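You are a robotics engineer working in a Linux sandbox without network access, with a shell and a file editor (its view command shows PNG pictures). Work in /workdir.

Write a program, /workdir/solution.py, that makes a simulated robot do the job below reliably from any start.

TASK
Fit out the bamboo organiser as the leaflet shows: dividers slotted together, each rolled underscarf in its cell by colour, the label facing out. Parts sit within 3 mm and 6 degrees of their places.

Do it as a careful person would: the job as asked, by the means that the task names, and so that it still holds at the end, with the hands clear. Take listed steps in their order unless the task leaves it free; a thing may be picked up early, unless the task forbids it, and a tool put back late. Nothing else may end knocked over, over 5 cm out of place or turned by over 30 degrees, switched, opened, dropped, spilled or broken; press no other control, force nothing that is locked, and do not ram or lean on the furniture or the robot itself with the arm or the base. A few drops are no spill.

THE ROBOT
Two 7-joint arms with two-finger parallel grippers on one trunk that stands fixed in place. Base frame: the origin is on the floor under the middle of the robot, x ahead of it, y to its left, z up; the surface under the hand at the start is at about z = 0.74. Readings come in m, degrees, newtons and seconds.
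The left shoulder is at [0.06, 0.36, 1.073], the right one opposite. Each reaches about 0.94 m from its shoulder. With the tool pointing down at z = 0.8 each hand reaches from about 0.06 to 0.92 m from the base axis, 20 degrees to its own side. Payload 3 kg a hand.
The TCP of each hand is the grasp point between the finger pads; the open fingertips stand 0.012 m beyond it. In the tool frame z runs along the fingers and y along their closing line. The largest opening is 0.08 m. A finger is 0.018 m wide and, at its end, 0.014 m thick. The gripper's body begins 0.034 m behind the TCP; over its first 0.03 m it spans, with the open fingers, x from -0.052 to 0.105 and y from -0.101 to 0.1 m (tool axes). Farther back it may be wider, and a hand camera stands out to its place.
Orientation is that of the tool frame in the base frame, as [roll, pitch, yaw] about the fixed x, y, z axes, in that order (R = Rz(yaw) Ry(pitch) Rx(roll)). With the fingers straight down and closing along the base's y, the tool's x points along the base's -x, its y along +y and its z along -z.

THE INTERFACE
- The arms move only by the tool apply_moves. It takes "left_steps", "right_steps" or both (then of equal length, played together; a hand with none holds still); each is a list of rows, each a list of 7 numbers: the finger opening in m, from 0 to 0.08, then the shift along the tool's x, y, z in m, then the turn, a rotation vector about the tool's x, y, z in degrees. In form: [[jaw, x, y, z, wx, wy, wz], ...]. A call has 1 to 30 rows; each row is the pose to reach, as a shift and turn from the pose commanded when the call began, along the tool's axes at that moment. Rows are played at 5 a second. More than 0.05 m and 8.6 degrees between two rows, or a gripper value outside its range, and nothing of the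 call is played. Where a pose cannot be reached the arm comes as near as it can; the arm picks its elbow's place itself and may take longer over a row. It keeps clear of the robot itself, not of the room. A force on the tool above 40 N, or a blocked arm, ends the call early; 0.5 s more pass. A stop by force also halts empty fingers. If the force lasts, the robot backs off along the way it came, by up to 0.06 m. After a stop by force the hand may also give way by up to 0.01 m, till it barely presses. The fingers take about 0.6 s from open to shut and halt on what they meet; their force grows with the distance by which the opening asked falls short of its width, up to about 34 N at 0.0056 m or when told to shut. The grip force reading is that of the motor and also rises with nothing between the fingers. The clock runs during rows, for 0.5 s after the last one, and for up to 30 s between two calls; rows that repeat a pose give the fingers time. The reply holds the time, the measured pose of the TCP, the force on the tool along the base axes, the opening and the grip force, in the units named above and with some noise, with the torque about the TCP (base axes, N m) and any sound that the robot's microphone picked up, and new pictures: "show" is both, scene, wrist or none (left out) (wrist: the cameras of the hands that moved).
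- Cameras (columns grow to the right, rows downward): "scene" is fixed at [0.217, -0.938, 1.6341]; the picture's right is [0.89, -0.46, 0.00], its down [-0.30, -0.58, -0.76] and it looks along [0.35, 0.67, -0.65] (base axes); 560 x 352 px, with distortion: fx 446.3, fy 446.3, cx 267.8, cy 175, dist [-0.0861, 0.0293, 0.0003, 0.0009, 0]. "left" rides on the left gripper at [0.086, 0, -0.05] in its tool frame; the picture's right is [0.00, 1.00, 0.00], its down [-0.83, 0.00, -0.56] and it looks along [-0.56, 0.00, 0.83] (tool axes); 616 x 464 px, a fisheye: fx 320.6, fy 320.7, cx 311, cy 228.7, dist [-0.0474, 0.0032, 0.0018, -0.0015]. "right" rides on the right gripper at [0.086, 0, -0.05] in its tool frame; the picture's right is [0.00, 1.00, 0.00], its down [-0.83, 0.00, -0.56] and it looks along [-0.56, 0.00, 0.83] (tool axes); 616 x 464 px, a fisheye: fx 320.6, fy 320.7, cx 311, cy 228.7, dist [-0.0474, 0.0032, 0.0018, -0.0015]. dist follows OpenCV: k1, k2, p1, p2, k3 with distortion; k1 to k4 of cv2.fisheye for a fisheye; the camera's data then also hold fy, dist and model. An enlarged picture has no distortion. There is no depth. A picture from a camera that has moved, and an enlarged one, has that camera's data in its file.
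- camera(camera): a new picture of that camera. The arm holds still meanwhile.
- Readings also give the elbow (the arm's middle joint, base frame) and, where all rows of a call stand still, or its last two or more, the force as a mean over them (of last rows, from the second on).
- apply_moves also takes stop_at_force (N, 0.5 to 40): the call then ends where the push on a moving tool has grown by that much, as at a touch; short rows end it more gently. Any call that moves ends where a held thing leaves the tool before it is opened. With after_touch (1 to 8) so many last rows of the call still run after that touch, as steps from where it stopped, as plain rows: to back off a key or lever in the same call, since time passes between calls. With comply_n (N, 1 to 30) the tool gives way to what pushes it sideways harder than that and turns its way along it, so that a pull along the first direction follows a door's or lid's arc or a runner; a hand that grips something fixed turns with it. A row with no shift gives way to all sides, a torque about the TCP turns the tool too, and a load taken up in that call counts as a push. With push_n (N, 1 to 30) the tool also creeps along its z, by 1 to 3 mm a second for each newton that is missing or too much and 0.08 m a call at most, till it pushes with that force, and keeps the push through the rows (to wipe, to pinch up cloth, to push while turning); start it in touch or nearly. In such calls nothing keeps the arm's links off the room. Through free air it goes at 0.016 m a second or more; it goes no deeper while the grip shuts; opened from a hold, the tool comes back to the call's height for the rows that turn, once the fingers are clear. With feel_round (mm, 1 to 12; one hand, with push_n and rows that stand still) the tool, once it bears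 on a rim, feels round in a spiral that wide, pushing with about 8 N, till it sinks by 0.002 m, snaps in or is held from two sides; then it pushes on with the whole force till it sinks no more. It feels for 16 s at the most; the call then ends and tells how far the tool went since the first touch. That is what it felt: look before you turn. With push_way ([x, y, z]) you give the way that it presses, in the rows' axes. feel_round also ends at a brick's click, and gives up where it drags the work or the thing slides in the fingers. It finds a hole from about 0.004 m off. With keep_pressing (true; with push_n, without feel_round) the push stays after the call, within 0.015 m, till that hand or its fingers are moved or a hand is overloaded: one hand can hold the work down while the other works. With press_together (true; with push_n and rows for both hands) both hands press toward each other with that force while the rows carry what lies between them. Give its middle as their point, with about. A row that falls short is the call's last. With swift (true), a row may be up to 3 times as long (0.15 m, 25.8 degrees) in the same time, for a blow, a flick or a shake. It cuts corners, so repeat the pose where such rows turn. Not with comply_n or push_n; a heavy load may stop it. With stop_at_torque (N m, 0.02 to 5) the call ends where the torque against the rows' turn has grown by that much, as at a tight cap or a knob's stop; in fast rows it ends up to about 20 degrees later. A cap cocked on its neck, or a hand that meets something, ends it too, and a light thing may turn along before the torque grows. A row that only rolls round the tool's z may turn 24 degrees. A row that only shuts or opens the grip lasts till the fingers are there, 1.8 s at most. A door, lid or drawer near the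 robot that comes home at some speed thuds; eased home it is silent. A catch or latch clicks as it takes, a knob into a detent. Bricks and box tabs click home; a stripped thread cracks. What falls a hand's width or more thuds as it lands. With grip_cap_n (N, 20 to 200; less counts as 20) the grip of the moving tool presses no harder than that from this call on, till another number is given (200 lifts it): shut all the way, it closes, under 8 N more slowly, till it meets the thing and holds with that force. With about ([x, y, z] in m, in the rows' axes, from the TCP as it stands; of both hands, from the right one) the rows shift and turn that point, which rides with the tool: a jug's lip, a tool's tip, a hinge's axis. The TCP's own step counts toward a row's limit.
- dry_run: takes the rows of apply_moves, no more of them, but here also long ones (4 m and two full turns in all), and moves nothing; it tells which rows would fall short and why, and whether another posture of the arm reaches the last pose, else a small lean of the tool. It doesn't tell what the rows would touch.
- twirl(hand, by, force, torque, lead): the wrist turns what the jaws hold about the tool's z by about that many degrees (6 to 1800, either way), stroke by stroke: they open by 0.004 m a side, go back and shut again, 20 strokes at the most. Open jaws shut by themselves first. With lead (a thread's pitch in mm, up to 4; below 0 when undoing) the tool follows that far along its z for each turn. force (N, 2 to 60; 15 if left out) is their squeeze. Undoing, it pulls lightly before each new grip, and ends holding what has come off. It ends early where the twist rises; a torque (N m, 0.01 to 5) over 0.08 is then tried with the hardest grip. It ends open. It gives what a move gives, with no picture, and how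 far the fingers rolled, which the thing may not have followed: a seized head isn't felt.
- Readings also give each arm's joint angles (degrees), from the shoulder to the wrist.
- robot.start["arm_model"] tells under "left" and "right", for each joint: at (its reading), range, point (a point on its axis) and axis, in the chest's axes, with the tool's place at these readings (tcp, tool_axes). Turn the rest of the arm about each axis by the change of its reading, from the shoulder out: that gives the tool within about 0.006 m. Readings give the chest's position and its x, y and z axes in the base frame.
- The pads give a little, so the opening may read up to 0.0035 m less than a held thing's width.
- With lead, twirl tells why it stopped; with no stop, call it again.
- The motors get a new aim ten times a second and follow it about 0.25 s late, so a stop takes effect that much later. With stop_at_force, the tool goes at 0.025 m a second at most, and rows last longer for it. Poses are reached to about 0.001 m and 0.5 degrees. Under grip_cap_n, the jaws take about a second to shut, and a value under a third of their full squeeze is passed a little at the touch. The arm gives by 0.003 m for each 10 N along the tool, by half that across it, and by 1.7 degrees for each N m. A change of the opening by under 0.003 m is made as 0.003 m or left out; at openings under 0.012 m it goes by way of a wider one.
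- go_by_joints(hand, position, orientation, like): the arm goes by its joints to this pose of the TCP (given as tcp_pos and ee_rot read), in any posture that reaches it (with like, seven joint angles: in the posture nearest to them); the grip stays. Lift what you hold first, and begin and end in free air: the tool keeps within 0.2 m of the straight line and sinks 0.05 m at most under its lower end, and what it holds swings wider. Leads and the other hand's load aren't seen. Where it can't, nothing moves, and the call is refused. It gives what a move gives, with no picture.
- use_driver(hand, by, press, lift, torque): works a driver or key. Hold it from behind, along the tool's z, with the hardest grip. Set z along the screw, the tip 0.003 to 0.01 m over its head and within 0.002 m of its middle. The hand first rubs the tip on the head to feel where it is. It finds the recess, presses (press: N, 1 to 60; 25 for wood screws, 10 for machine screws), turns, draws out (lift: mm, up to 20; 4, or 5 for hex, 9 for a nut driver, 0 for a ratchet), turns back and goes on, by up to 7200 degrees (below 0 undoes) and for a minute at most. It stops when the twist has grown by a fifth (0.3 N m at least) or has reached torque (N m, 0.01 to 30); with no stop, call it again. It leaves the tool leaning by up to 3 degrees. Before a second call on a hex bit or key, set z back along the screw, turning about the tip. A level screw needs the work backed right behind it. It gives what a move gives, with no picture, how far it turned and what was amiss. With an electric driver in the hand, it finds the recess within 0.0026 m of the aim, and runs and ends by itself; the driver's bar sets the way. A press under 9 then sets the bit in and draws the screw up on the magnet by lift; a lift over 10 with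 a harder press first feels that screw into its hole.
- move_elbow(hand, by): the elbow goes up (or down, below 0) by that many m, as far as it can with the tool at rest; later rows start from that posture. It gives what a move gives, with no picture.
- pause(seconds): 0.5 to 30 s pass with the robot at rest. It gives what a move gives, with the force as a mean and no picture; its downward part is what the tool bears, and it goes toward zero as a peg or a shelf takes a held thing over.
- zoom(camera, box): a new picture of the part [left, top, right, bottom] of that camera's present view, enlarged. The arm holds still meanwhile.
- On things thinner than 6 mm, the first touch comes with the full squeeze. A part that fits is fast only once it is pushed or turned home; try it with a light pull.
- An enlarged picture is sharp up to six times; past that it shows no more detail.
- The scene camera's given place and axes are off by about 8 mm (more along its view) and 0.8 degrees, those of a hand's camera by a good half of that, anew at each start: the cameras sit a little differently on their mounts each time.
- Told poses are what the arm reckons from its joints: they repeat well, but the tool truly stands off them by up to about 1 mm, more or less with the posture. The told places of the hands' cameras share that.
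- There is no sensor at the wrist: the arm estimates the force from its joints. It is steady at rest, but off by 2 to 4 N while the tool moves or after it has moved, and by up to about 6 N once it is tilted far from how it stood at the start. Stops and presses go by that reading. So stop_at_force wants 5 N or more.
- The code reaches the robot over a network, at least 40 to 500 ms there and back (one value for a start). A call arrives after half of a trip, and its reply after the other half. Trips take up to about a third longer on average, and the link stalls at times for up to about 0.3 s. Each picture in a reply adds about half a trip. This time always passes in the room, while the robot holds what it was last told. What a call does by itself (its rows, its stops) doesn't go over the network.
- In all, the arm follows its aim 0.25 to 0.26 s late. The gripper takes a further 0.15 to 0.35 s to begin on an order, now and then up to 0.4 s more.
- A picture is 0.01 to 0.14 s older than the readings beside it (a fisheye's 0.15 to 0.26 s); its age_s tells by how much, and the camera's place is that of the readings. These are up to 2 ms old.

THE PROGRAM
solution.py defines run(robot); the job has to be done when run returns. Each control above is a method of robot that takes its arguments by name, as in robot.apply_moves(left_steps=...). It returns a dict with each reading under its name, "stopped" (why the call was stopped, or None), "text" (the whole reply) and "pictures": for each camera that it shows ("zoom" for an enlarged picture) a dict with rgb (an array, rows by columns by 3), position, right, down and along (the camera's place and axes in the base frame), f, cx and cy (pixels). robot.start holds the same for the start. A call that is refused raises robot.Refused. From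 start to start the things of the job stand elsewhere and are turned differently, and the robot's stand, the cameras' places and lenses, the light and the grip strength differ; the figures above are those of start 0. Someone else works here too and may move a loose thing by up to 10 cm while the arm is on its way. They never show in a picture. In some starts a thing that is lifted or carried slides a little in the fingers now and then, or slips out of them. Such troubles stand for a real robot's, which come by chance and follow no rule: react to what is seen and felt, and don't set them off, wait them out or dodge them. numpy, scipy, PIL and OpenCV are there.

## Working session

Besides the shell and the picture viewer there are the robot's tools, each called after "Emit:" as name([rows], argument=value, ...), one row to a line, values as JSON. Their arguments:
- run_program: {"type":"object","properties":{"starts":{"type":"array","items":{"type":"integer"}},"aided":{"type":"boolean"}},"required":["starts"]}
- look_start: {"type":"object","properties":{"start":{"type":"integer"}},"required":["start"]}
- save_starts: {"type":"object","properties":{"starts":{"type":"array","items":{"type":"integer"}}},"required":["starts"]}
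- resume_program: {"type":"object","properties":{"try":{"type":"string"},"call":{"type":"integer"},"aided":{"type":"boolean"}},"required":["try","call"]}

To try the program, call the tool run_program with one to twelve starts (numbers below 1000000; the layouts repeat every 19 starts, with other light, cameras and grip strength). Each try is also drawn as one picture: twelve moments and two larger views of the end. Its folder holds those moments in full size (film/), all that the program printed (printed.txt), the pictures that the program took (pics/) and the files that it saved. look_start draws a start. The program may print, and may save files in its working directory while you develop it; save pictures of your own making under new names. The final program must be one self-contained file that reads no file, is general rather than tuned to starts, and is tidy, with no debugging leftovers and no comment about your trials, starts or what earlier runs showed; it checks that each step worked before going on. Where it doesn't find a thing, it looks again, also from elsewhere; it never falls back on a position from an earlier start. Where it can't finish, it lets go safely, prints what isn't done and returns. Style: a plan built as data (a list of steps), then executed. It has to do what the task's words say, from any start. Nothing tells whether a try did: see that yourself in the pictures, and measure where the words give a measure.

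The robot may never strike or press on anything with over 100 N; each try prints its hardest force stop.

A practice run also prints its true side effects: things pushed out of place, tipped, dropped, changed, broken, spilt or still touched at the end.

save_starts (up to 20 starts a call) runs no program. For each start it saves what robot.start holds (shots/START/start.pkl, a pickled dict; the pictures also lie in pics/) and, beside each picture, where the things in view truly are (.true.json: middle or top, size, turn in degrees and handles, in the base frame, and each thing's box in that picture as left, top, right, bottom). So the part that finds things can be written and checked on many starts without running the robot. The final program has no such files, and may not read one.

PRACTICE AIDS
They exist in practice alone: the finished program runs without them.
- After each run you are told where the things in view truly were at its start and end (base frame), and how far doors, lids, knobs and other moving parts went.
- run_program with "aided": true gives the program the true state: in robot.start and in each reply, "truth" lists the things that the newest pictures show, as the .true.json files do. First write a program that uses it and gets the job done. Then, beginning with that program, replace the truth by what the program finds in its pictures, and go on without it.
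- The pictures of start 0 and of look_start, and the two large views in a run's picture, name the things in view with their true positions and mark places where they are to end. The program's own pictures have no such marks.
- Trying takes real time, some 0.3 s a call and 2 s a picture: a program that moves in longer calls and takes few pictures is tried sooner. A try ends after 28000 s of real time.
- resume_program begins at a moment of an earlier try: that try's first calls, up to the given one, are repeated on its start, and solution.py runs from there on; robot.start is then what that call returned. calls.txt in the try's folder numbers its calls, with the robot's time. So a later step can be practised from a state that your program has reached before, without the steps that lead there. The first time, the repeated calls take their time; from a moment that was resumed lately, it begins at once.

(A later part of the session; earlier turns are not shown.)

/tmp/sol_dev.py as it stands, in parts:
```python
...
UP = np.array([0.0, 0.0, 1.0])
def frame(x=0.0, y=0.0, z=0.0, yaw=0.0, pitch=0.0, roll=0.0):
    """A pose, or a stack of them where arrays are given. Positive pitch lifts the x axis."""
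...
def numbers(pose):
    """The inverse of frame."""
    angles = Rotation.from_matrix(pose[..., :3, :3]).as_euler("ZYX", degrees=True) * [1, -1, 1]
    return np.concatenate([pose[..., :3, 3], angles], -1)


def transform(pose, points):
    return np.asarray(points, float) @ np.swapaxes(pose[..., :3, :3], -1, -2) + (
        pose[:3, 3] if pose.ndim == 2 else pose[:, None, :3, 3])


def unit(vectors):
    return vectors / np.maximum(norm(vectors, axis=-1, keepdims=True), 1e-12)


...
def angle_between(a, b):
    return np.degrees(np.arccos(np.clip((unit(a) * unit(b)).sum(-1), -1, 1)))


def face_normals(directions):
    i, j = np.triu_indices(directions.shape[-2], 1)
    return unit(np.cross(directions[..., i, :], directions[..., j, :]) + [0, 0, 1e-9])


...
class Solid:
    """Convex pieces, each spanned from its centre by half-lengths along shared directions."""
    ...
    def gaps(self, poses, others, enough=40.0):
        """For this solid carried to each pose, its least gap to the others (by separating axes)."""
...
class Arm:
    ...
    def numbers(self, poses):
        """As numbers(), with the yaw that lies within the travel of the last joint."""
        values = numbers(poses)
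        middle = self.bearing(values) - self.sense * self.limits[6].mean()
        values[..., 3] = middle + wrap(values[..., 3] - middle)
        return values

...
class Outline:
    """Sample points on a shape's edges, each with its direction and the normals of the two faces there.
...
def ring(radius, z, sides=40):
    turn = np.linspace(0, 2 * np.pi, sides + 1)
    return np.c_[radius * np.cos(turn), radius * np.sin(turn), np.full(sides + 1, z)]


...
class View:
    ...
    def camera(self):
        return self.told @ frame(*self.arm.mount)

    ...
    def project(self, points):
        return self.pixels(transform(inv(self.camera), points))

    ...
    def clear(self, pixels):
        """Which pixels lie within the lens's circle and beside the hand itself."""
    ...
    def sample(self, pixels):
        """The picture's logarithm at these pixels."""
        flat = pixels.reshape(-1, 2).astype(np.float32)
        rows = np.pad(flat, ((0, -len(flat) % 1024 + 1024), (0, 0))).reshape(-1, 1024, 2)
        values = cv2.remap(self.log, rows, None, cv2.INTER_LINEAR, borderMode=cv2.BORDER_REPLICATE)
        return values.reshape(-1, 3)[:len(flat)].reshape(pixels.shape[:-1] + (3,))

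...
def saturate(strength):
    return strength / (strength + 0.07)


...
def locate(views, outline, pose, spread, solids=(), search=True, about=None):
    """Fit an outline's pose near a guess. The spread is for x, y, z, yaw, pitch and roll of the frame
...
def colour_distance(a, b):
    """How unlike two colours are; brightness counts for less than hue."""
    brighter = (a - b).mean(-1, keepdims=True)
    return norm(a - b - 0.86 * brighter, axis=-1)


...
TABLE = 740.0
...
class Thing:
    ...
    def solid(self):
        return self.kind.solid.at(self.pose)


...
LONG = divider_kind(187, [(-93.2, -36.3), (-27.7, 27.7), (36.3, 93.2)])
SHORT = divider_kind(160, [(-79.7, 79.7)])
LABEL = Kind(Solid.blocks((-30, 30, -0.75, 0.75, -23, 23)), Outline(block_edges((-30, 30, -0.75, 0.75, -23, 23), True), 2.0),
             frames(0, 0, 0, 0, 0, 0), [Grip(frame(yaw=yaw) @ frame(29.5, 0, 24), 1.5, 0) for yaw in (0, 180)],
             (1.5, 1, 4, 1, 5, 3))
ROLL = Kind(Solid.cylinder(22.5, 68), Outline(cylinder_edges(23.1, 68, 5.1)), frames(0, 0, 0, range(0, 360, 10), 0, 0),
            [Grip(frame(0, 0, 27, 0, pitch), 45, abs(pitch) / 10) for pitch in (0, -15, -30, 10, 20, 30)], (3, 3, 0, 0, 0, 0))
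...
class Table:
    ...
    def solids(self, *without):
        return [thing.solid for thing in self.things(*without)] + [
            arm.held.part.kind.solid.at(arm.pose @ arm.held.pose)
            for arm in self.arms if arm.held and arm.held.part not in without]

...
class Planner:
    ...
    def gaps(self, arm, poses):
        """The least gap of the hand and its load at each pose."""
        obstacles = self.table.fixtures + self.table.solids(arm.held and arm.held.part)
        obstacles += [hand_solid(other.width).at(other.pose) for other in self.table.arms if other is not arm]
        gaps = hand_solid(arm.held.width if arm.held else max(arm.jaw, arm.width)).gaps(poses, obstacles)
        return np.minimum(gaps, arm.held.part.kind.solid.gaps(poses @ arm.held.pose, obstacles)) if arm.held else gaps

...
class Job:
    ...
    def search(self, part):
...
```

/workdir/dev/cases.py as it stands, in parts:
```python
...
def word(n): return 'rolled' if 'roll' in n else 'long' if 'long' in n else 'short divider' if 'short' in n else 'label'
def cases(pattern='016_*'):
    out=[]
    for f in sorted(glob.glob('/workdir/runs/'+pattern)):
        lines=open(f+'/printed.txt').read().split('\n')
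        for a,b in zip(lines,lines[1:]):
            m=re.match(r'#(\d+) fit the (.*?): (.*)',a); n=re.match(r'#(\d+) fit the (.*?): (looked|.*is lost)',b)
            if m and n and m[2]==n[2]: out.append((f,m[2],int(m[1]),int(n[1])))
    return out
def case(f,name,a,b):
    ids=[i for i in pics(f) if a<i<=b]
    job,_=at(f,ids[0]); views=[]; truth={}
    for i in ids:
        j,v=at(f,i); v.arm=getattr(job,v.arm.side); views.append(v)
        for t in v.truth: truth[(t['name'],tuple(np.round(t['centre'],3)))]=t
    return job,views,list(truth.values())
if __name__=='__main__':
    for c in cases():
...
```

View /tmp/m.png

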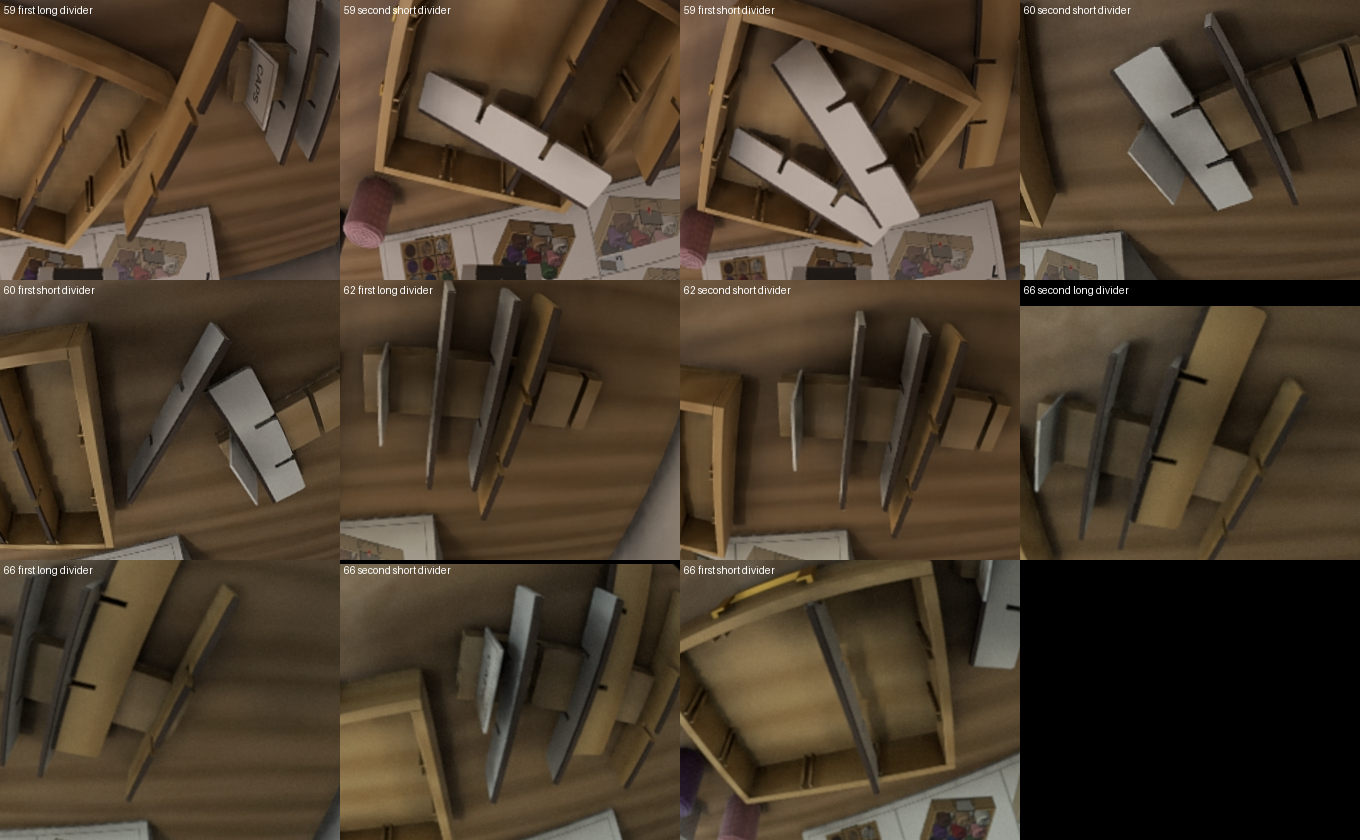

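```bash
cd /workdir/dev; cat > hunt.py <<'E'
from cases import *
def reach(self, eye, rays, grown=0.0):
    axes = face_normals(self.directions).T
    half = self.halves @ abs(self.directions @ axes) + grown
    start = (eye - self.centres) @ axes
    way = (rays @ axes)[:, None] + 1e-9
    ends = (-half - start) / way, (half - start) / way
    enter = np.minimum(*ends).max(-1).clip(0)
    return np.where(enter < np.maximum(*ends).min(-1), enter, np.inf).min(1)
Solid.reach=reach
def plate_sketch(half,high,slots=()):
    c=[(i*half,0,j*high) for i,j in((1,1),(-1,1),(-1,-1),(1,-1),(1,1))]
    lines=list(zip(c,c[1:]))+[((x,0,0),(x,0,z)) for x,z in slots]
    return Outline([(a,b,(0,1,0),(0,-1,0),True) for a,b in lines],9.0)
def cyl(radius,height,bevel,sides):
    corners, shoulder = ring(1, 0,sides), UP * (height / 2 - bevel)
    facets, edges = unit(corners[1:] + corners[:-1]), []
    for a, b, out, following in zip(corners * radius, corners[1:] * radius, facets, np.roll(facets, -1, 0)):
        edges += [(a + shoulder, b + shoulder, out, unit(out + UP), False), (a - shoulder, b - shoulder, out, unit(out - UP), False),
                  (b - shoulder, b + shoulder, out, following, False)]
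    return edges
LONG.sketch=plate_sketch(93.5,20,[(-32,20),(32,20)]); SHORT.sketch=plate_sketch(80,20,[(-27.5,-20),(27.5,-20)]); LABEL.sketch=plate_sketch(30,23)
ROLL.sketch=Outline(cyl(23.5,68,3,12),14.0)
class Probe:
    def __init__(s,view,solids):
        s.view,s.eye=view,view.camera[:3,3]
        rows,cols=view.log.shape[:2]
        grid=np.mgrid[1.5:cols:4,1.5:rows:4].T
        rays=view.rays(grid.reshape(-1,2))
        s.depth=np.min([o.reach(s.eye,rays,1.5) for o in solids],0).reshape(grid.shape[:2])
        s.depth[~view.clear(grid)]=0
        slope=cv2.Sobel(view.log,cv2.CV_32F,1,0)+1j*cv2.Sobel(view.log,cv2.CV_32F,0,1)
        doubled=-(slope**2).sum(-1)/16
        e=np.exp(1j*np.angle(doubled))*saturate(np.sqrt(abs(doubled)))**2
        s.edges=gaussian_filter1d(gaussian_filter1d(e,SIG,axis=0),SIG,axis=1)
    def read(s,points):
        pixels=s.view.project(points)
        c,r=np.rint(pixels).astype(int).clip(0,np.array(s.edges.shape[::-1])-1).T
        return pixels,norm(points-s.eye,axis=1)<s.depth[r//4,c//4],s.edges[r,c]
SIG=2.0
def agreement(probes,sketch,poses):
    total,count=0,0
    points=transform(poses,sketch.points); ways=sketch.ways@np.swapaxes(poses[:,:3,:3],1,2)
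    for p in probes:
        eye=((p.eye-poses[:,:3,3])[:,None]@poses[:,:3,:3])[:,0]
        facing=np.einsum('nk,mjk->nmj',eye,sketch.normals,optimize=True)>(sketch.normals*sketch.points[:,None]).sum(-1)
        shown=np.where(sketch.crease,facing.any(-1),facing[...,0]!=facing[...,1])
        pixels,seen,edges=p.read(points[shown])
        way=unit(p.view.project(points[shown]+ways[shown])-pixels)@[1,-1j]
        who=np.nonzero(shown)[0]
        total=total+np.bincount(who,seen*(edges*way**2).real,len(poses)); count=count+np.bincount(who,0.5+0.5*seen,len(poses))
    return total/count
def likeness(probes,points,colour):
    total,count=0,0
    for p in probes:
        pixels,seen,_=p.read(points)
        d=colour_distance(p.view.sample(pixels)-p.view.arm.tint,colour)
        total=total+seen*d.clip(0,0.5); count=count+seen
    return (total+0.25*0.7)/(count+0.7)
def edgels(probes,points,count):
    weights,normals=[],[]
    reads=[p.read(points) for p in probes]
    w=np.array([seen*abs(e) for _,seen,e in reads])
    keep=np.argsort(-np.sqrt(w).sum(0))[:10*count]
    tensor=0
    for p,(pixels,seen,e),wt in zip(probes,reads,w):
        turn=np.angle(e[keep])/2
        n=unit(np.cross(points[keep]-p.eye,p.view.rays(pixels[keep]+np.c_[np.cos(turn),np.sin(turn)])))
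        tensor=tensor+np.sqrt(wt[keep])[:,None,None]*n[:,:,None]*n[:,None]
    values,vectors=np.linalg.eigh(tensor)
    best=np.argsort(60*values[:,0]-values.sum(1))[:count]
    return points[keep][best],vectors[best,:,0]
def hunt(views,kind,target,solids,colour,dbg=None):
    R=np.random.default_rng(0); t0=time.time()
    probes=[Probe(v,solids) for v in views]
    points=np.r_[target[:2],TABLE]+R.uniform([-170,-170,0],[170,170,125],(600000,3))
    N=30000
    if kind is ROLL:
        points=points[points[:,2]>TABLE+20]
        seeds=points[np.argsort(likeness(probes,points,colour))[:N]]
        pitch=np.where(R.random(N)<0.6,R.choice([0,90],N),R.uniform(0,90,N))
        poses=frame(*seeds.T,R.uniform(0,360,N),pitch)
        core=np.array([(x,y,z) for x,y in((12,0),(-12,0),(0,12),(0,-12)) for z in(-22,22)])
    else:
        seeds,ways=edgels(probes,points,N//10)
        x,y,z=np.repeat(ways,10,0).T
        half=kind.solid.halves[0]
        poses=frame(*np.repeat(seeds,10,0).T,np.degrees(np.arctan2(y,x)),np.degrees(np.arcsin(z)),R.uniform(-120,120,N))
        poses=poses@frame(R.uniform(-1,1,N)*half[0],0,R.choice([-1,1,-1],N)*half[2])
    t1=time.time()
    def score(poses):
        s=np.concatenate([agreement(probes,kind.sketch,c) for c in np.array_split(poses,len(poses)//3000+1)])
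        if kind is ROLL: s*=np.exp(-likeness(probes,transform(poses,core).reshape(-1,3),colour).reshape(len(poses),-1).mean(1)/0.2)
        return s
    spread=np.array([5,5,5,0,12,12.]) if kind is ROLL else np.array([14,2.5,2.5,2,2,20.])
    for size in (1,1,0.7,0.5,0.3,0.2):
        order=np.argsort(-score(poses))[:1500]; poses=poses[order]
        poses=poses[kind.solid.gaps(poses,solids,0.0)>-2-5*size]
        cells=np.unique(np.rint(np.c_[poses[:,:3,3]/12,poses[:,:3,2]]),axis=0,return_index=True)[1]
        best=poses[np.sort(cells)[:60]]
        poses=np.concatenate([best,np.repeat(best,60,0)@frame(*(size*spread*R.standard_normal((60*len(best),6))).T)])
    t2=time.time(); out=[]
    for pose in best[:8]:
        s0=score(pose[None])[0]
        for k in (1,.4):
            pose,res=locate(views,kind.outline,pose,k*(np.array([2,2,2,0,5,5.]) if kind is ROLL else np.array([3,1.5,1.5,1,1,8.])),solids[1:],about=pose)
        out.append((res.support,res.count,s0,score(pose[None])[0],kind.solid.gaps(pose[None],solids)[0],pose))
    return out,(t1-t0,t2-t1,time.time()-t2)
if __name__=='__main__':
    for c in cases():
        if not re.search(sys.argv[1],c[0][-2:]+' '+c[1]): continue
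        job,views,truth=case(*c); T=job.table; part=T.parts[c[1]]
        out,tm=hunt(views,part.kind,part.pose[:3,3],T.fixtures[:2]+T.solids(part),T.colours.get(part))
        cand=[t for t in truth if word(c[1]) in t['name']]
        print(c[0][-2:],c[1],np.round(tm,1))
        for sup,cnt,s0,s1,gap,pose in out[:int(sys.argv[2])]:
            t=min(cand,key=lambda t:norm(np.array(t['centre'])*1000-pose[:3,3]))
            print('    sup %.2f n %d s %.3f %.3f gap %.1f'%(sup,cnt,s0,s1,gap),numbers(pose).round(0),'err %.1f tilt %.0f/%s'%(norm(np.array(t['centre'])*1000-pose[:3,3]),angle_between(pose[:3,2],UP),t['tilt']),flush=True)
E
python hunt.py divider 4
```

```text
59 first long divider [0.8 2.3 1.9]
    sup 0.32 n 692 s 0.457 0.360 gap -6.7 [655.  57. 774. 138.   0. -15.] err 106.2 tilt 15/0
    sup 0.39 n 504 s 0.452 0.360 gap -6.7 [656.  59. 770. 138.   0.  -8.] err 103.9 tilt 8/0
    sup 0.48 n 537 s 0.449 0.324 gap -0.9 [661.  55. 770. 139.  -1.  -7.] err 103.7 tilt 7/0
    sup 0.42 n 747 s 0.429 0.422 gap 0.1 [662.  55. 771. 139.  -0.  -6.] err 102.9 tilt 6/0
59 second short divider [0.7 2.1 1.9]
    sup 0.68 n 775 s 0.577 0.519 gap 0.1 [747.  92. 785.  48.  24.  95.] err 2.6 tilt 95/90
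    sup 0.67 n 775 s 0.549 0.518 gap 0.2 [747.  92. 785.  48.  24.  95.] err 2.6 tilt 95/90
    sup 0.60 n 763 s 0.503 0.390 gap -1.2 [746.  94. 783.  48.  24. -87.] err 3.5 tilt 87/90
    sup 0.67 n 775 s 0.488 0.518 gap 0.1 [747.  92. 785.  48.  24.  95.] err 2.6 tilt 95/90
59 first short divider [0.7 2.1 1.8]
    sup 0.65 n 775 s 0.574 0.520 gap -0.3 [701. 141. 788.  16.  24. 108.] err 2.1 tilt 107/101
    sup 0.59 n 772 s 0.561 0.577 gap 0.2 [701. 142. 786.  16.  24. 103.] err 0.8 tilt 102/101
    sup 0.66 n 750 s 0.556 0.464 gap 2.3 [743.  88. 785.  48.  23.  93.] err 4.5 tilt 93/90
    sup 0.59 n 772 s 0.538 0.577 gap 0.2 [701. 142. 786.  16.  24. 103.] err 0.8 tilt 102/101
60 second short divider [0.8 2.1 1.9]
    sup 0.69 n 670 s 0.505 0.475 gap -1.4 [728. 276. 760.  20.  -0.  92.] err 0.7 tilt 92/90
    sup 0.69 n 670 s 0.495 0.474 gap -1.4 [728. 276. 760.  20.  -0.  92.] err 0.7 tilt 92/90
    sup 0.68 n 670 s 0.490 0.475 gap -1.4 [728. 276. 760.  20.  -0.  92.] err 0.7 tilt 92/90
    sup 0.69 n 670 s 0.460 0.474 gap -1.4 [728. 276. 760.  20.  -0.  92.] err 0.7 tilt 92/90
60 first short divider [0.8 2.1 1.8]
    sup 0.61 n 579 s 0.429 0.387 gap -0.9 [728. 276. 759.  20.   0.  90.] err 0.4 tilt 90/90
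    sup 0.59 n 582 s 0.417 0.335 gap -1.2 [647.  39. 772. -14.  -0.  11.] err 164.4 tilt 11/0
    sup 0.64 n 576 s 0.416 0.387 gap -1.0 [728. 276. 760.  20.  -0.  87.] err 0.9 tilt 87/90
    sup 0.51 n 617 s 0.415 0.385 gap -1.4 [649.  40. 774. -16.  -2.   8.] err 162.8 tilt 8/0
62 first long divider [0.8 2.5 2. ]
    sup 0.35 n 678 s 0.407 0.354 gap 0.6 [748. 166. 772. 156.  -0. -19.] err 70.9 tilt 19/0
    sup 0.42 n 796 s 0.402 0.231 gap -4.1 [744. 157. 773. 156.   0.  -5.] err 61.3 tilt 5/0
    sup 0.34 n 364 s 0.399 0.330 gap -0.4 [747. 165. 772. 155.  -0. -21.] err 70.5 tilt 21/0
    sup 0.49 n 702 s 0.396 0.356 gap -2.5 [ 743.  136.  785.  155.   -0. -110.] err 45.2 tilt 110/0
62 second short divider [0.8 2.2 1.9]
    sup 0.43 n 678 s 0.413 0.317 gap -0.9 [733. 147. 789. 155.   0.  64.] err 132.9 tilt 64/0
    sup 0.72 n 687 s 0.409 0.385 gap -1.4 [701. 274. 764. -12.  -0.  -1.] err 1.4 tilt 1/0
    sup 0.50 n 651 s 0.408 0.354 gap -3.1 [730. 144. 783. 155.  -0.  58.] err 134.8 tilt 58/0
    sup 0.41 n 410 s 0.404 0.344 gap -3.7 [ 732.  142.  783.  155.    0. -118.] err 136.5 tilt 118/0
66 second long divider [0.8 2.4 2. ]
    sup 0.35 n 793 s 0.444 0.410 gap 4.1 [797. 187. 768. -84.  -0.  37.] err 206.6 tilt 37/0
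    sup 0.33 n 787 s 0.438 0.417 gap 1.8 [800. 166. 766. -85.   0.  39.] err 223.8 tilt 39/0
    sup 0.38 n 785 s 0.438 0.394 gap -0.0 [798. 183. 766. -86.   0.  41.] err 210.2 tilt 41/0
    sup 0.36 n 788 s 0.435 0.409 gap 4.0 [799. 159. 768. -84.  -0.  37.] err 228.5 tilt 37/0
66 first long divider [0.8 2.4 1.9]
    sup 0.66 n 587 s 0.459 0.396 gap -0.8 [590. 295. 760. 154.  -7. -80.] err 1.9 tilt 80/82
    sup 0.33 n 725 s 0.455 0.286 gap -1.7 [803. 167. 766. -84.  -1.  36.] err 237.6 tilt 36/0
    sup 0.35 n 810 s 0.454 0.444 gap 3.0 [798. 178. 768. -84.  -1.  35.] err 227.0 tilt 35/0
    sup 0.33 n 800 s 0.452 0.443 gap 3.3 [800. 161. 768. -85.   0.  35.] err 240.2 tilt 35/0
66 second short divider [0.8 2.2 1.9]
    sup 0.32 n 606 s 0.392 0.312 gap 2.7 [713.  44. 812.  80.   2. -39.] err 197.4 tilt 39/0
    sup 0.45 n 632 s 0.391 0.213 gap -5.4 [715.  14. 773.  79.   0.   4.] err 220.5 tilt 4/0
    sup 0.36 n 512 s 0.391 0.268 gap -0.4 [711.  29. 807.  79.   0. -38.] err 207.8 tilt 38/0
    sup 0.32 n 668 s 0.387 0.330 gap -0.2 [708.  35. 808.  80.   2. -44.] err 200.6 tilt 44/0
66 first short divider [0.8 2.2 1.8]
    sup 0.40 n 638 s 0.475 0.381 gap -6.0 [620. -60. 774. -13.  -1.  10.] err 125.1 tilt 11/3
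    sup 0.43 n 412 s 0.473 0.343 gap -1.0 [620. -59. 770. -11.   0.   6.] err 124.5 tilt 6/3
    sup 0.56 n 624 s 0.463 0.423 gap -1.0 [620. -58. 771. -12.  -0.   5.] err 123.6 tilt 5/3
    sup 0.34 n 641 s 0.445 0.387 gap -5.5 [620. -58. 775. -13.  -1.  17.] err 122.9 tilt 17/3
```

```bash
cd /workdir/dev; python - <<'E'
s=open('hunt.py').read()
s=s.replace("""        core=np.array([(x,y,z) for x,y in((12,0),(-12,0),(0,12),(0,-12)) for z in(-22,22)])
""","")
s=s.replace("""        seeds,ways=edgels(probes,points,N//10)""","""        points=points[np.argsort(likeness(probes,points,colour))[:len(points)//PRE]]
        seeds,ways=edgels(probes,points,N//10)""")
s=s.replace("R.choice([-1,1,-1],N)*half[2]","-half[2]")
s=s.replace("if kind is ROLL: s*=np.exp(-likeness(probes,transform(poses,core).reshape(-1,3),colour).reshape(len(poses),-1).mean(1)/0.2)","s*=np.exp(-likeness(probes,transform(poses,kind.core).reshape(-1,3),colour).reshape(len(poses),-1).mean(1)/0.2)")
s=s.replace("class Probe:","""ROLL.core=np.array([(x,y,z) for x,y in((12,0),(-12,0),(0,12),(0,-12)) for z in(-22,22)])
LONG.core=np.array([(x,0,19) for x in(-88,-75,-60,-45,-20,-7,7,20,45,60,75,88)]); SHORT.core=np.array([(x,0,19) for x in np.linspace(-76,76,12)])
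LABEL.core=np.array([(x,0,z) for x in(-24,-8,8,24) for z in(-17,17)])
PRE=10
STRIP=np.array([-0.95,-1.0,-1.1]); CARD=np.array([0.3,0.35,0.25])
class Probe:""")
s=s.replace("T.colours.get(part))","T.colours.get(part,CARD if part.kind is LABEL else STRIP))")
open('hunt.py','w').write(s)
E
python hunt.py divider 3
```

```text
59 first long divider [1.1 2.9 2.1]
    sup 0.62 n 850 s 0.167 0.160 gap 0.0 [705. 227. 810. -29.  -0.  -0.] err 0.6 tilt 0/0
    sup 0.60 n 846 s 0.158 0.167 gap -1.1 [704. 227. 810. 151.   1.   1.] err 0.6 tilt 1/0
    sup 0.59 n 845 s 0.152 0.167 gap -1.2 [704. 227. 810. 151.   1.   1.] err 0.7 tilt 1/0
59 second short divider [1.  2.6 2. ]
    sup 0.67 n 775 s 0.262 0.241 gap 0.2 [747.  92. 785.  48.  24.  95.] err 2.6 tilt 95/90
    sup 0.67 n 775 s 0.247 0.241 gap 0.2 [747.  92. 785.  48.  24.  95.] err 2.6 tilt 95/90
    sup 0.67 n 775 s 0.219 0.241 gap 0.2 [747.  92. 785.  48.  24.  95.] err 2.6 tilt 95/90
59 first short divider [1.  2.5 1.9]
    sup 0.59 n 772 s 0.238 0.235 gap 0.2 [701. 142. 786.  16.  24. 103.] err 0.8 tilt 102/101
    sup 0.59 n 772 s 0.235 0.235 gap 0.2 [701. 142. 786.  16.  24. 103.] err 0.8 tilt 102/101
    sup 0.59 n 754 s 0.218 0.186 gap 0.9 [744.  89. 784.  47.  23.  96.] err 3.1 tilt 95/90
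60 second short divider [1.  2.5 2. ]
    sup 0.69 n 670 s 0.263 0.209 gap -1.4 [728. 276. 760.  20.  -0.  92.] err 0.7 tilt 92/90
    sup 0.69 n 670 s 0.257 0.209 gap -1.4 [728. 276. 760.  20.  -0.  92.] err 0.8 tilt 92/90
    sup 0.69 n 670 s 0.253 0.210 gap -1.4 [728. 276. 760.  20.  -0.  92.] err 0.7 tilt 92/90
60 first short divider [1.  2.6 1.9]
    sup 0.64 n 576 s 0.255 0.190 gap -1.0 [728. 276. 760.  20.  -0.  87.] err 0.9 tilt 87/90
    sup 0.80 n 750 s 0.229 0.205 gap 1.9 [676. 199. 759. 141.   0.  -1.] err 1.4 tilt 1/0
    sup 0.77 n 751 s 0.214 0.208 gap 2.1 [676. 199. 759. 140.  -0.  -1.] err 1.2 tilt 1/0
62 first long divider [1.  3.  2.1]
    sup 0.64 n 506 s 0.154 0.131 gap -2.7 [729. 105. 773. 155.   0. -19.] err 8.4 tilt 19/0
    sup 0.77 n 795 s 0.154 0.148 gap 0.2 [722. 324. 777. -15.  -0.   0.] err 0.3 tilt 0/0
    sup 0.64 n 501 s 0.147 0.130 gap -2.6 [728. 105. 772. 155.   0. -19.] err 8.2 tilt 19/0
62 second short divider [1.1 2.6 2. ]
    sup 0.71 n 687 s 0.218 0.224 gap -1.4 [701. 274. 764. -12.  -0.  -1.] err 1.4 tilt 1/0
    sup 0.72 n 687 s 0.216 0.224 gap -1.4 [701. 274. 764. -12.  -0.  -1.] err 1.4 tilt 1/0
    sup 0.55 n 620 s 0.201 0.057 gap -0.6 [707. 289. 782. -12.   0.  96.] err 23.2 tilt 96/0
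66 second long divider [1.  2.9 2. ]
    sup 0.66 n 638 s 0.226 0.183 gap -0.7 [590. 295. 760. 154.  -7. -79.] err 2.2 tilt 79/82
    sup 0.66 n 637 s 0.213 0.183 gap -0.7 [590. 295. 760. 154.  -7. -79.] err 2.2 tilt 79/82
    sup 0.66 n 637 s 0.170 0.183 gap -0.7 [590. 295. 760. 154.  -7. -79.] err 2.2 tilt 79/82
66 first long divider [1.1 2.9 2. ]
    sup 0.66 n 587 s 0.229 0.168 gap -0.8 [590. 295. 760. 154.  -7. -80.] err 1.9 tilt 80/82
    sup 0.66 n 587 s 0.227 0.168 gap -0.8 [590. 295. 760. 154.  -7. -80.] err 1.9 tilt 80/82
    sup 0.77 n 842 s 0.190 0.167 gap -0.2 [636. 334. 765. 154.  -0.  -0.] err 1.8 tilt 0/0
66 second short divider [1.1 2.9 2.1]
    sup 0.63 n 687 s 0.191 0.173 gap -0.5 [602. 204. 776. 156.  -0. -15.] err 4.7 tilt 15/0
    sup 0.57 n 677 s 0.166 0.147 gap -0.5 [594. 208. 776. 156.  -0. -15.] err 8.8 tilt 15/0
    sup 0.64 n 688 s 0.165 0.172 gap -0.4 [604. 204. 776. -24.  -0.  15.] err 5.7 tilt 15/0
66 first short divider [1.1 2.8 1.9]
    sup 0.74 n 715 s 0.222 0.195 gap -0.5 [642.  62. 784. -11.   4.   1.] err 1.8 tilt 4/3
    sup 0.74 n 715 s 0.205 0.194 gap -0.5 [642.  62. 784. -11.   4.   1.] err 1.7 tilt 4/3
    sup 0.63 n 427 s 0.200 0.125 gap -2.0 [604. 207. 757. 155.   1. -89.] err 2.9 tilt 89/90
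```

```bash
cd /workdir/dev; (python hunt.py '(57|63|64).*(roll|label)' 2 > /tmp/a.txt & python hunt.py '(59|62|66|67|71|72).*(roll|label)' 2 > /tmp/b.txt; wait); cat /tmp/a.txt /tmp/b.txt | paste - - - | sed 's/\t */ | /g; s/\[[0-9. ]*\] |/|/' | cut -c1-230
```

```text
57 black roll | sup 0.65 n 329 s 0.238 0.230 gap 2.1 [ 567. -160.  773.   87.    0.   -0.] err 1.0 tilt 0/0 | sup 0.62 n 330 s 0.214 0.229 gap 2.1 [ 567. -160.  773. -126.   -0.    0.] err 1.0 tilt 0/0
57 pink roll | sup 0.80 n 342 s 0.223 0.227 gap 2.9 [ 754. -134.  774.    9.    0.   -0.] err 0.9 tilt 0/0 | sup 0.80 n 342 s 0.221 0.227 gap 2.9 [ 754. -134.  774.    9.    0.   -0.] err 0.9 tilt 0/0
57 red roll | sup 0.75 n 334 s 0.176 0.168 gap 3.3 [ 389. -293.  774.  142.    0.    0.] err 0.6 tilt 0/0 | sup 0.71 n 334 s 0.175 0.167 gap 3.1 [ 389. -293.  774.  -27.   -0.   -0.] err 0.5 tilt 0/0
57 white roll | sup 0.88 n 334 s 0.252 0.254 gap 2.9 [ 629. -220.  774.   78.    0.   -0.] err 0.6 tilt 0/0 | sup 0.88 n 334 s 0.243 0.255 gap 2.9 [ 629. -220.  774. -171.   -0.    0.] err 0.7 tilt 0/0
57 tan roll | sup 0.74 n 339 s 0.173 0.181 gap 3.4 [ 821. -323.  775.   39.    0.   -0.] err 0.7 tilt 0/0 | sup 0.77 n 339 s 0.172 0.183 gap 3.1 [ 822. -323.  774.   39.    0.   -0.] err 0.5 tilt 0/0
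57 brown roll | sup 0.75 n 331 s 0.191 0.176 gap 4.5 [476. -93. 776. 136.   0.  -0.] err 1.8 tilt 0/0 | sup 0.72 n 332 s 0.184 0.176 gap 4.7 [476. -93. 776. -77.  -0.   0.] err 2.1 tilt 0/0
63 green roll | sup 0.74 n 331 s 0.221 0.207 gap 3.8 [ 587. -211.  775.  -92.    0.    0.] err 1.4 tilt 0/0 | sup 0.74 n 331 s 0.207 0.207 gap 3.8 [ 587. -211.  775.  -92.    0.    0.] err 1.4 tilt 0/0
63 blue roll | sup 0.78 n 297 s 0.168 0.166 gap 3.4 [ 638. -173.  775.   11.    0.    0.] err 1.4 tilt 0/0 | sup 0.74 n 300 s 0.162 0.169 gap 3.0 [ 638. -173.  774.   86.    0.   -0.] err 1.4 tilt 0/0
63 black roll | sup 0.69 n 337 s 0.183 0.159 gap 3.8 [ 810. -194.  775. -139.   -0.    0.] err 1.2 tilt 0/0 | sup 0.68 n 337 s 0.182 0.165 gap 3.2 [ 810. -194.  774. -139.   -0.   -0.] err 0.9 tilt 0/0
63 pink roll | sup 0.80 n 260 s 0.227 0.221 gap 4.5 [ 823. -113.  764. -129.   90.  102.] err 2.0 tilt 90/90 | sup 0.87 n 211 s 0.227 0.219 gap 3.9 [ 824. -114.  764.  -52.   89. -155.] err 1.8 tilt 91/90
63 red roll | sup 0.72 n 333 s 0.167 0.153 gap 2.6 [594. -71. 774.  97.   0.   0.] err 1.3 tilt 0/0 | sup 0.78 n 334 s 0.154 0.156 gap 3.5 [593. -71. 775.  51.  -0.  -0.] err 1.4 tilt 0/0
63 white roll | sup 0.77 n 318 s 0.250 0.257 gap 3.2 [ 693. -172.  774.  139.    0.   -0.] err 1.5 tilt 0/0 | sup 0.75 n 316 s 0.241 0.259 gap 3.1 [ 693. -172.  774.   19.   -0.    0.] err 1.5 tilt 0/0
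63 tan roll | sup 0.74 n 338 s 0.176 0.175 gap 4.1 [ 830. -294.  775.   34.    0.   -0.] err 1.7 tilt 0/0 | sup 0.71 n 338 s 0.176 0.173 gap 4.5 [ 830. -294.  776.   34.    0.   -0.] err 2.0 tilt 0/0
63 brown roll | sup 0.73 n 305 s 0.186 0.182 gap 3.3 [ 590.  -25.  774. -106.    0.    0.] err 0.5 tilt 0/0 | sup 0.75 n 303 s 0.173 0.182 gap 3.3 [ 590.  -25.  774. -106.   -0.    0.] err 0.6 tilt 0/0
63 label | sup 0.98 n 672 s 0.327 0.344 gap 3.6 [752. 216. 742.  25.  -0. -90.] err 0.9 tilt 90/90 | sup 0.98 n 672 s 0.324 0.345 gap 3.7 [752. 216. 742.  25.   0.  90.] err 0.9 tilt 90/90
64 green roll | sup 0.75 n 270 s 0.170 0.162 gap 0.7 [ 547.   96.  783. -150.   -0.    0.] err 1.1 tilt 0/0 | sup 0.75 n 270 s 0.143 0.173 gap 0.7 [ 547.   96.  783. -150.   -0.    0.] err 1.1 tilt 0/0
64 blue roll | sup 0.59 n 304 s 0.181 0.185 gap 0.1 [ 594. -174.  842.  -52.   -0.   -0.] err 0.3 tilt 0/0 | sup 0.63 n 304 s 0.175 0.173 gap 0.6 [ 594. -174.  843. -110.    0.   -0.] err 0.8 tilt 0/0
64 black roll | sup 0.64 n 336 s 0.217 0.191 gap 3.6 [ 772. -146.  775.  106.    0.    0.] err 0.9 tilt 0/0 | sup 0.64 n 336 s 0.188 0.191 gap 4.0 [ 772. -146.  775.   60.   -0.    0.] err 1.2 tilt 0/0
64 red roll | sup 0.72 n 331 s 0.158 0.156 gap 3.8 [570.   2. 775. -70.   0.  -0.] err 1.0 tilt 0/0 | sup 0.74 n 333 s 0.157 0.165 gap 3.6 [570.   2. 775.  63.  -0.  -0.] err 0.8 tilt 0/0
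64 white roll | sup 0.86 n 336 s 0.241 0.259 gap 2.6 [ 585. -163.  774.   13.    0.   -0.] err 0.3 tilt 0/0 | sup 0.86 n 334 s 0.240 0.255 gap 2.6 [ 585. -163.  774.  -52.    0.    0.] err 0.3 tilt 0/0
64 label | sup 0.66 n 336 s 0.200 0.184 gap 28.7 [738. 323. 785. -15. -34.  85.] err 257.8 tilt 86/0 | sup 0.65 n 336 s 0.199 0.181 gap 31.9 [733. 325. 788. -13. -34.  86.] err 253.4 tilt 87/0
59 label | sup 0.83 n 557 s 0.283 0.298 gap 0.8 [649. 113. 764. -12.  10. -68.] err 0.8 tilt 68/112 | sup 0.84 n 557 s 0.272 0.299 gap 0.5 [649. 113. 764. -12.  11. -68.] err 0.8 tilt 68/112
62 label | sup 0.99 n 535 s 0.260 0.288 gap 1.2 [661.  44. 750. 157.   0. -90.] err 1.3 tilt 90/90 | sup 0.98 n 535 s 0.250 0.288 gap 0.9 [661.  44. 750. 157.   1.  90.] err 1.5 tilt 90/90
66 label | sup 0.96 n 646 s 0.292 0.301 gap 3.0 [490. 126. 741.  38.   0. -89.] err 1.7 tilt 89/90 | sup 0.96 n 646 s 0.282 0.301 gap 2.9 [490. 126. 741.  38.   0. -89.] err 1.7 tilt 89/90
67 blue roll | sup 0.69 n 333 s 0.188 0.188 gap 3.3 [ 767. -301.  774.    6.    0.    0.] err 0.6 tilt 0/0 | sup 0.68 n 333 s 0.184 0.189 gap 3.4 [ 767. -301.  774.  -86.   -0.    0.] err 0.6 tilt 0/0
67 black roll | sup 0.72 n 331 s 0.193 0.190 gap 2.5 [ 829. -224.  774.   57.   -0.    0.] err 0.7 tilt 1/0 | sup 0.72 n 332 s 0.178 0.188 gap 2.7 [ 829. -224.  774.   57.   -1.    0.] err 0.6 tilt 1/0
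67 pink roll | sup 0.82 n 339 s 0.243 0.244 gap 3.0 [ 829. -111.  774. -125.   -0.    0.] err 0.4 tilt 0/0 | sup 0.82 n 339 s 0.236 0.242 gap 3.0 [ 829. -111.  774.   91.    0.   -0.] err 0.4 tilt 0/0
67 purple roll | sup 0.72 n 308 s 0.136 0.136 gap 3.6 [732. -58. 775.  57.  -0.  -1.] err 1.5 tilt 1/0 | sup 0.75 n 310 s 0.128 0.142 gap 3.8 [732. -58. 775. 122.  -1.  -0.] err 1.6 tilt 1/0
67 white roll | sup 0.86 n 334 s 0.277 0.277 gap 2.8 [682. -92. 774. 155.  -0.  -0.] err 0.4 tilt 0/0 | sup 0.88 n 334 s 0.263 0.285 gap 2.9 [682. -92. 774.  90.   0.  -0.] err 0.3 tilt 0/0
71 green roll | sup 0.69 n 294 s 0.274 0.249 gap 3.5 [ 474. -230.  774.   23.   -0.   -0.] err 0.9 tilt 0/0 | sup 0.65 n 295 s 0.255 0.263 gap 2.6 [ 474. -230.  774.  160.    0.   -0.] err 0.8 tilt 0/0
71 black roll | sup 0.72 n 337 s 0.227 0.205 gap 3.9 [ 761. -135.  775.  -88.    0.    0.] err 1.0 tilt 0/0 | sup 0.70 n 338 s 0.207 0.199 gap 3.8 [ 761. -135.  775. -101.    0.    0.] err 1.0 tilt 0/0
71 pink roll | sup 0.71 n 199 s 0.250 0.241 gap -2.0 [703.  24. 799.  79.  47.   1.] err 0.8 tilt 47/47 | sup 0.69 n 174 s 0.242 0.249 gap -1.9 [703.  24. 800. 102.  45. 164.] err 1.0 tilt 133/47
71 purple roll | sup 0.82 n 334 s 0.241 0.239 gap 3.8 [ 628. -101.  775.   29.    0.   -0.] err 1.0 tilt 0/0 | sup 0.81 n 331 s 0.236 0.241 gap 3.8 [ 628. -101.  775. -102.   -0.    0.] err 1.0 tilt 0/0
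71 white roll | sup 0.59 n 289 s 0.255 0.260 gap 1.0 [ 578.   18.  825. -158.   -1.   -0.] err 1.5 tilt 1/0 | sup 0.59 n 289 s 0.231 0.260 gap 1.0 [ 578.   18.  825. -158.   -1.   -0.] err 1.5 tilt 1/0
72 green roll | sup 0.80 n 332 s 0.233 0.240 gap 3.7 [ 457. -195.  775. -171.   -0.   -0.] err 1.1 tilt 0/0 | sup 0.81 n 331 s 0.232 0.241 gap 3.9 [ 457. -195.  775. -144.   -0.    0.] err 1.3 tilt 0/0
72 pink roll | sup 0.81 n 337 s 0.248 0.265 gap 3.4 [753. -98. 775. -11.   0.   0.] err 1.2 tilt 0/0 | sup 0.81 n 337 s 0.246 0.262 gap 3.4 [ 753.  -98.  775. -136.   -0.    0.] err 1.2 tilt 0/0
72 purple roll | sup 0.80 n 262 s 0.178 0.182 gap -0.1 [611.  81. 783.  58.  -0.  -0.] err 1.4 tilt 0/0 | sup 0.82 n 263 s 0.147 0.175 gap 0.3 [611.  81. 783.  83.  -0.  -0.] err 1.4 tilt 0/0
72 tan roll | sup 0.84 n 203 s 0.304 0.303 gap 3.7 [678. -77. 763. 101.  89.  68.] err 1.2 tilt 90/90 | sup 0.82 n 210 s 0.298 0.308 gap 3.3 [ 677.  -76.  763.  150.   89. -160.] err 0.6 tilt 91/90
72 brown roll | sup 0.76 n 293 s 0.219 0.226 gap 4.0 [677. -77. 764.  84.  88. -95.] err 1.1 tilt 90/90 | sup 0.86 n 222 s 0.216 0.229 gap 4.1 [677. -77. 764.  49.  89. 120.] err 1.3 tilt 91/90
72 label | sup 0.88 n 672 s 0.368 0.388 gap 0.9 [700. 249. 752.  37.   0. -62.] err 1.3 tilt 62/118 | sup 0.88 n 672 s 0.367 0.388 gap 0.9 [700. 249. 752.  37.   0. 118.] err 1.3 tilt 118/118
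```

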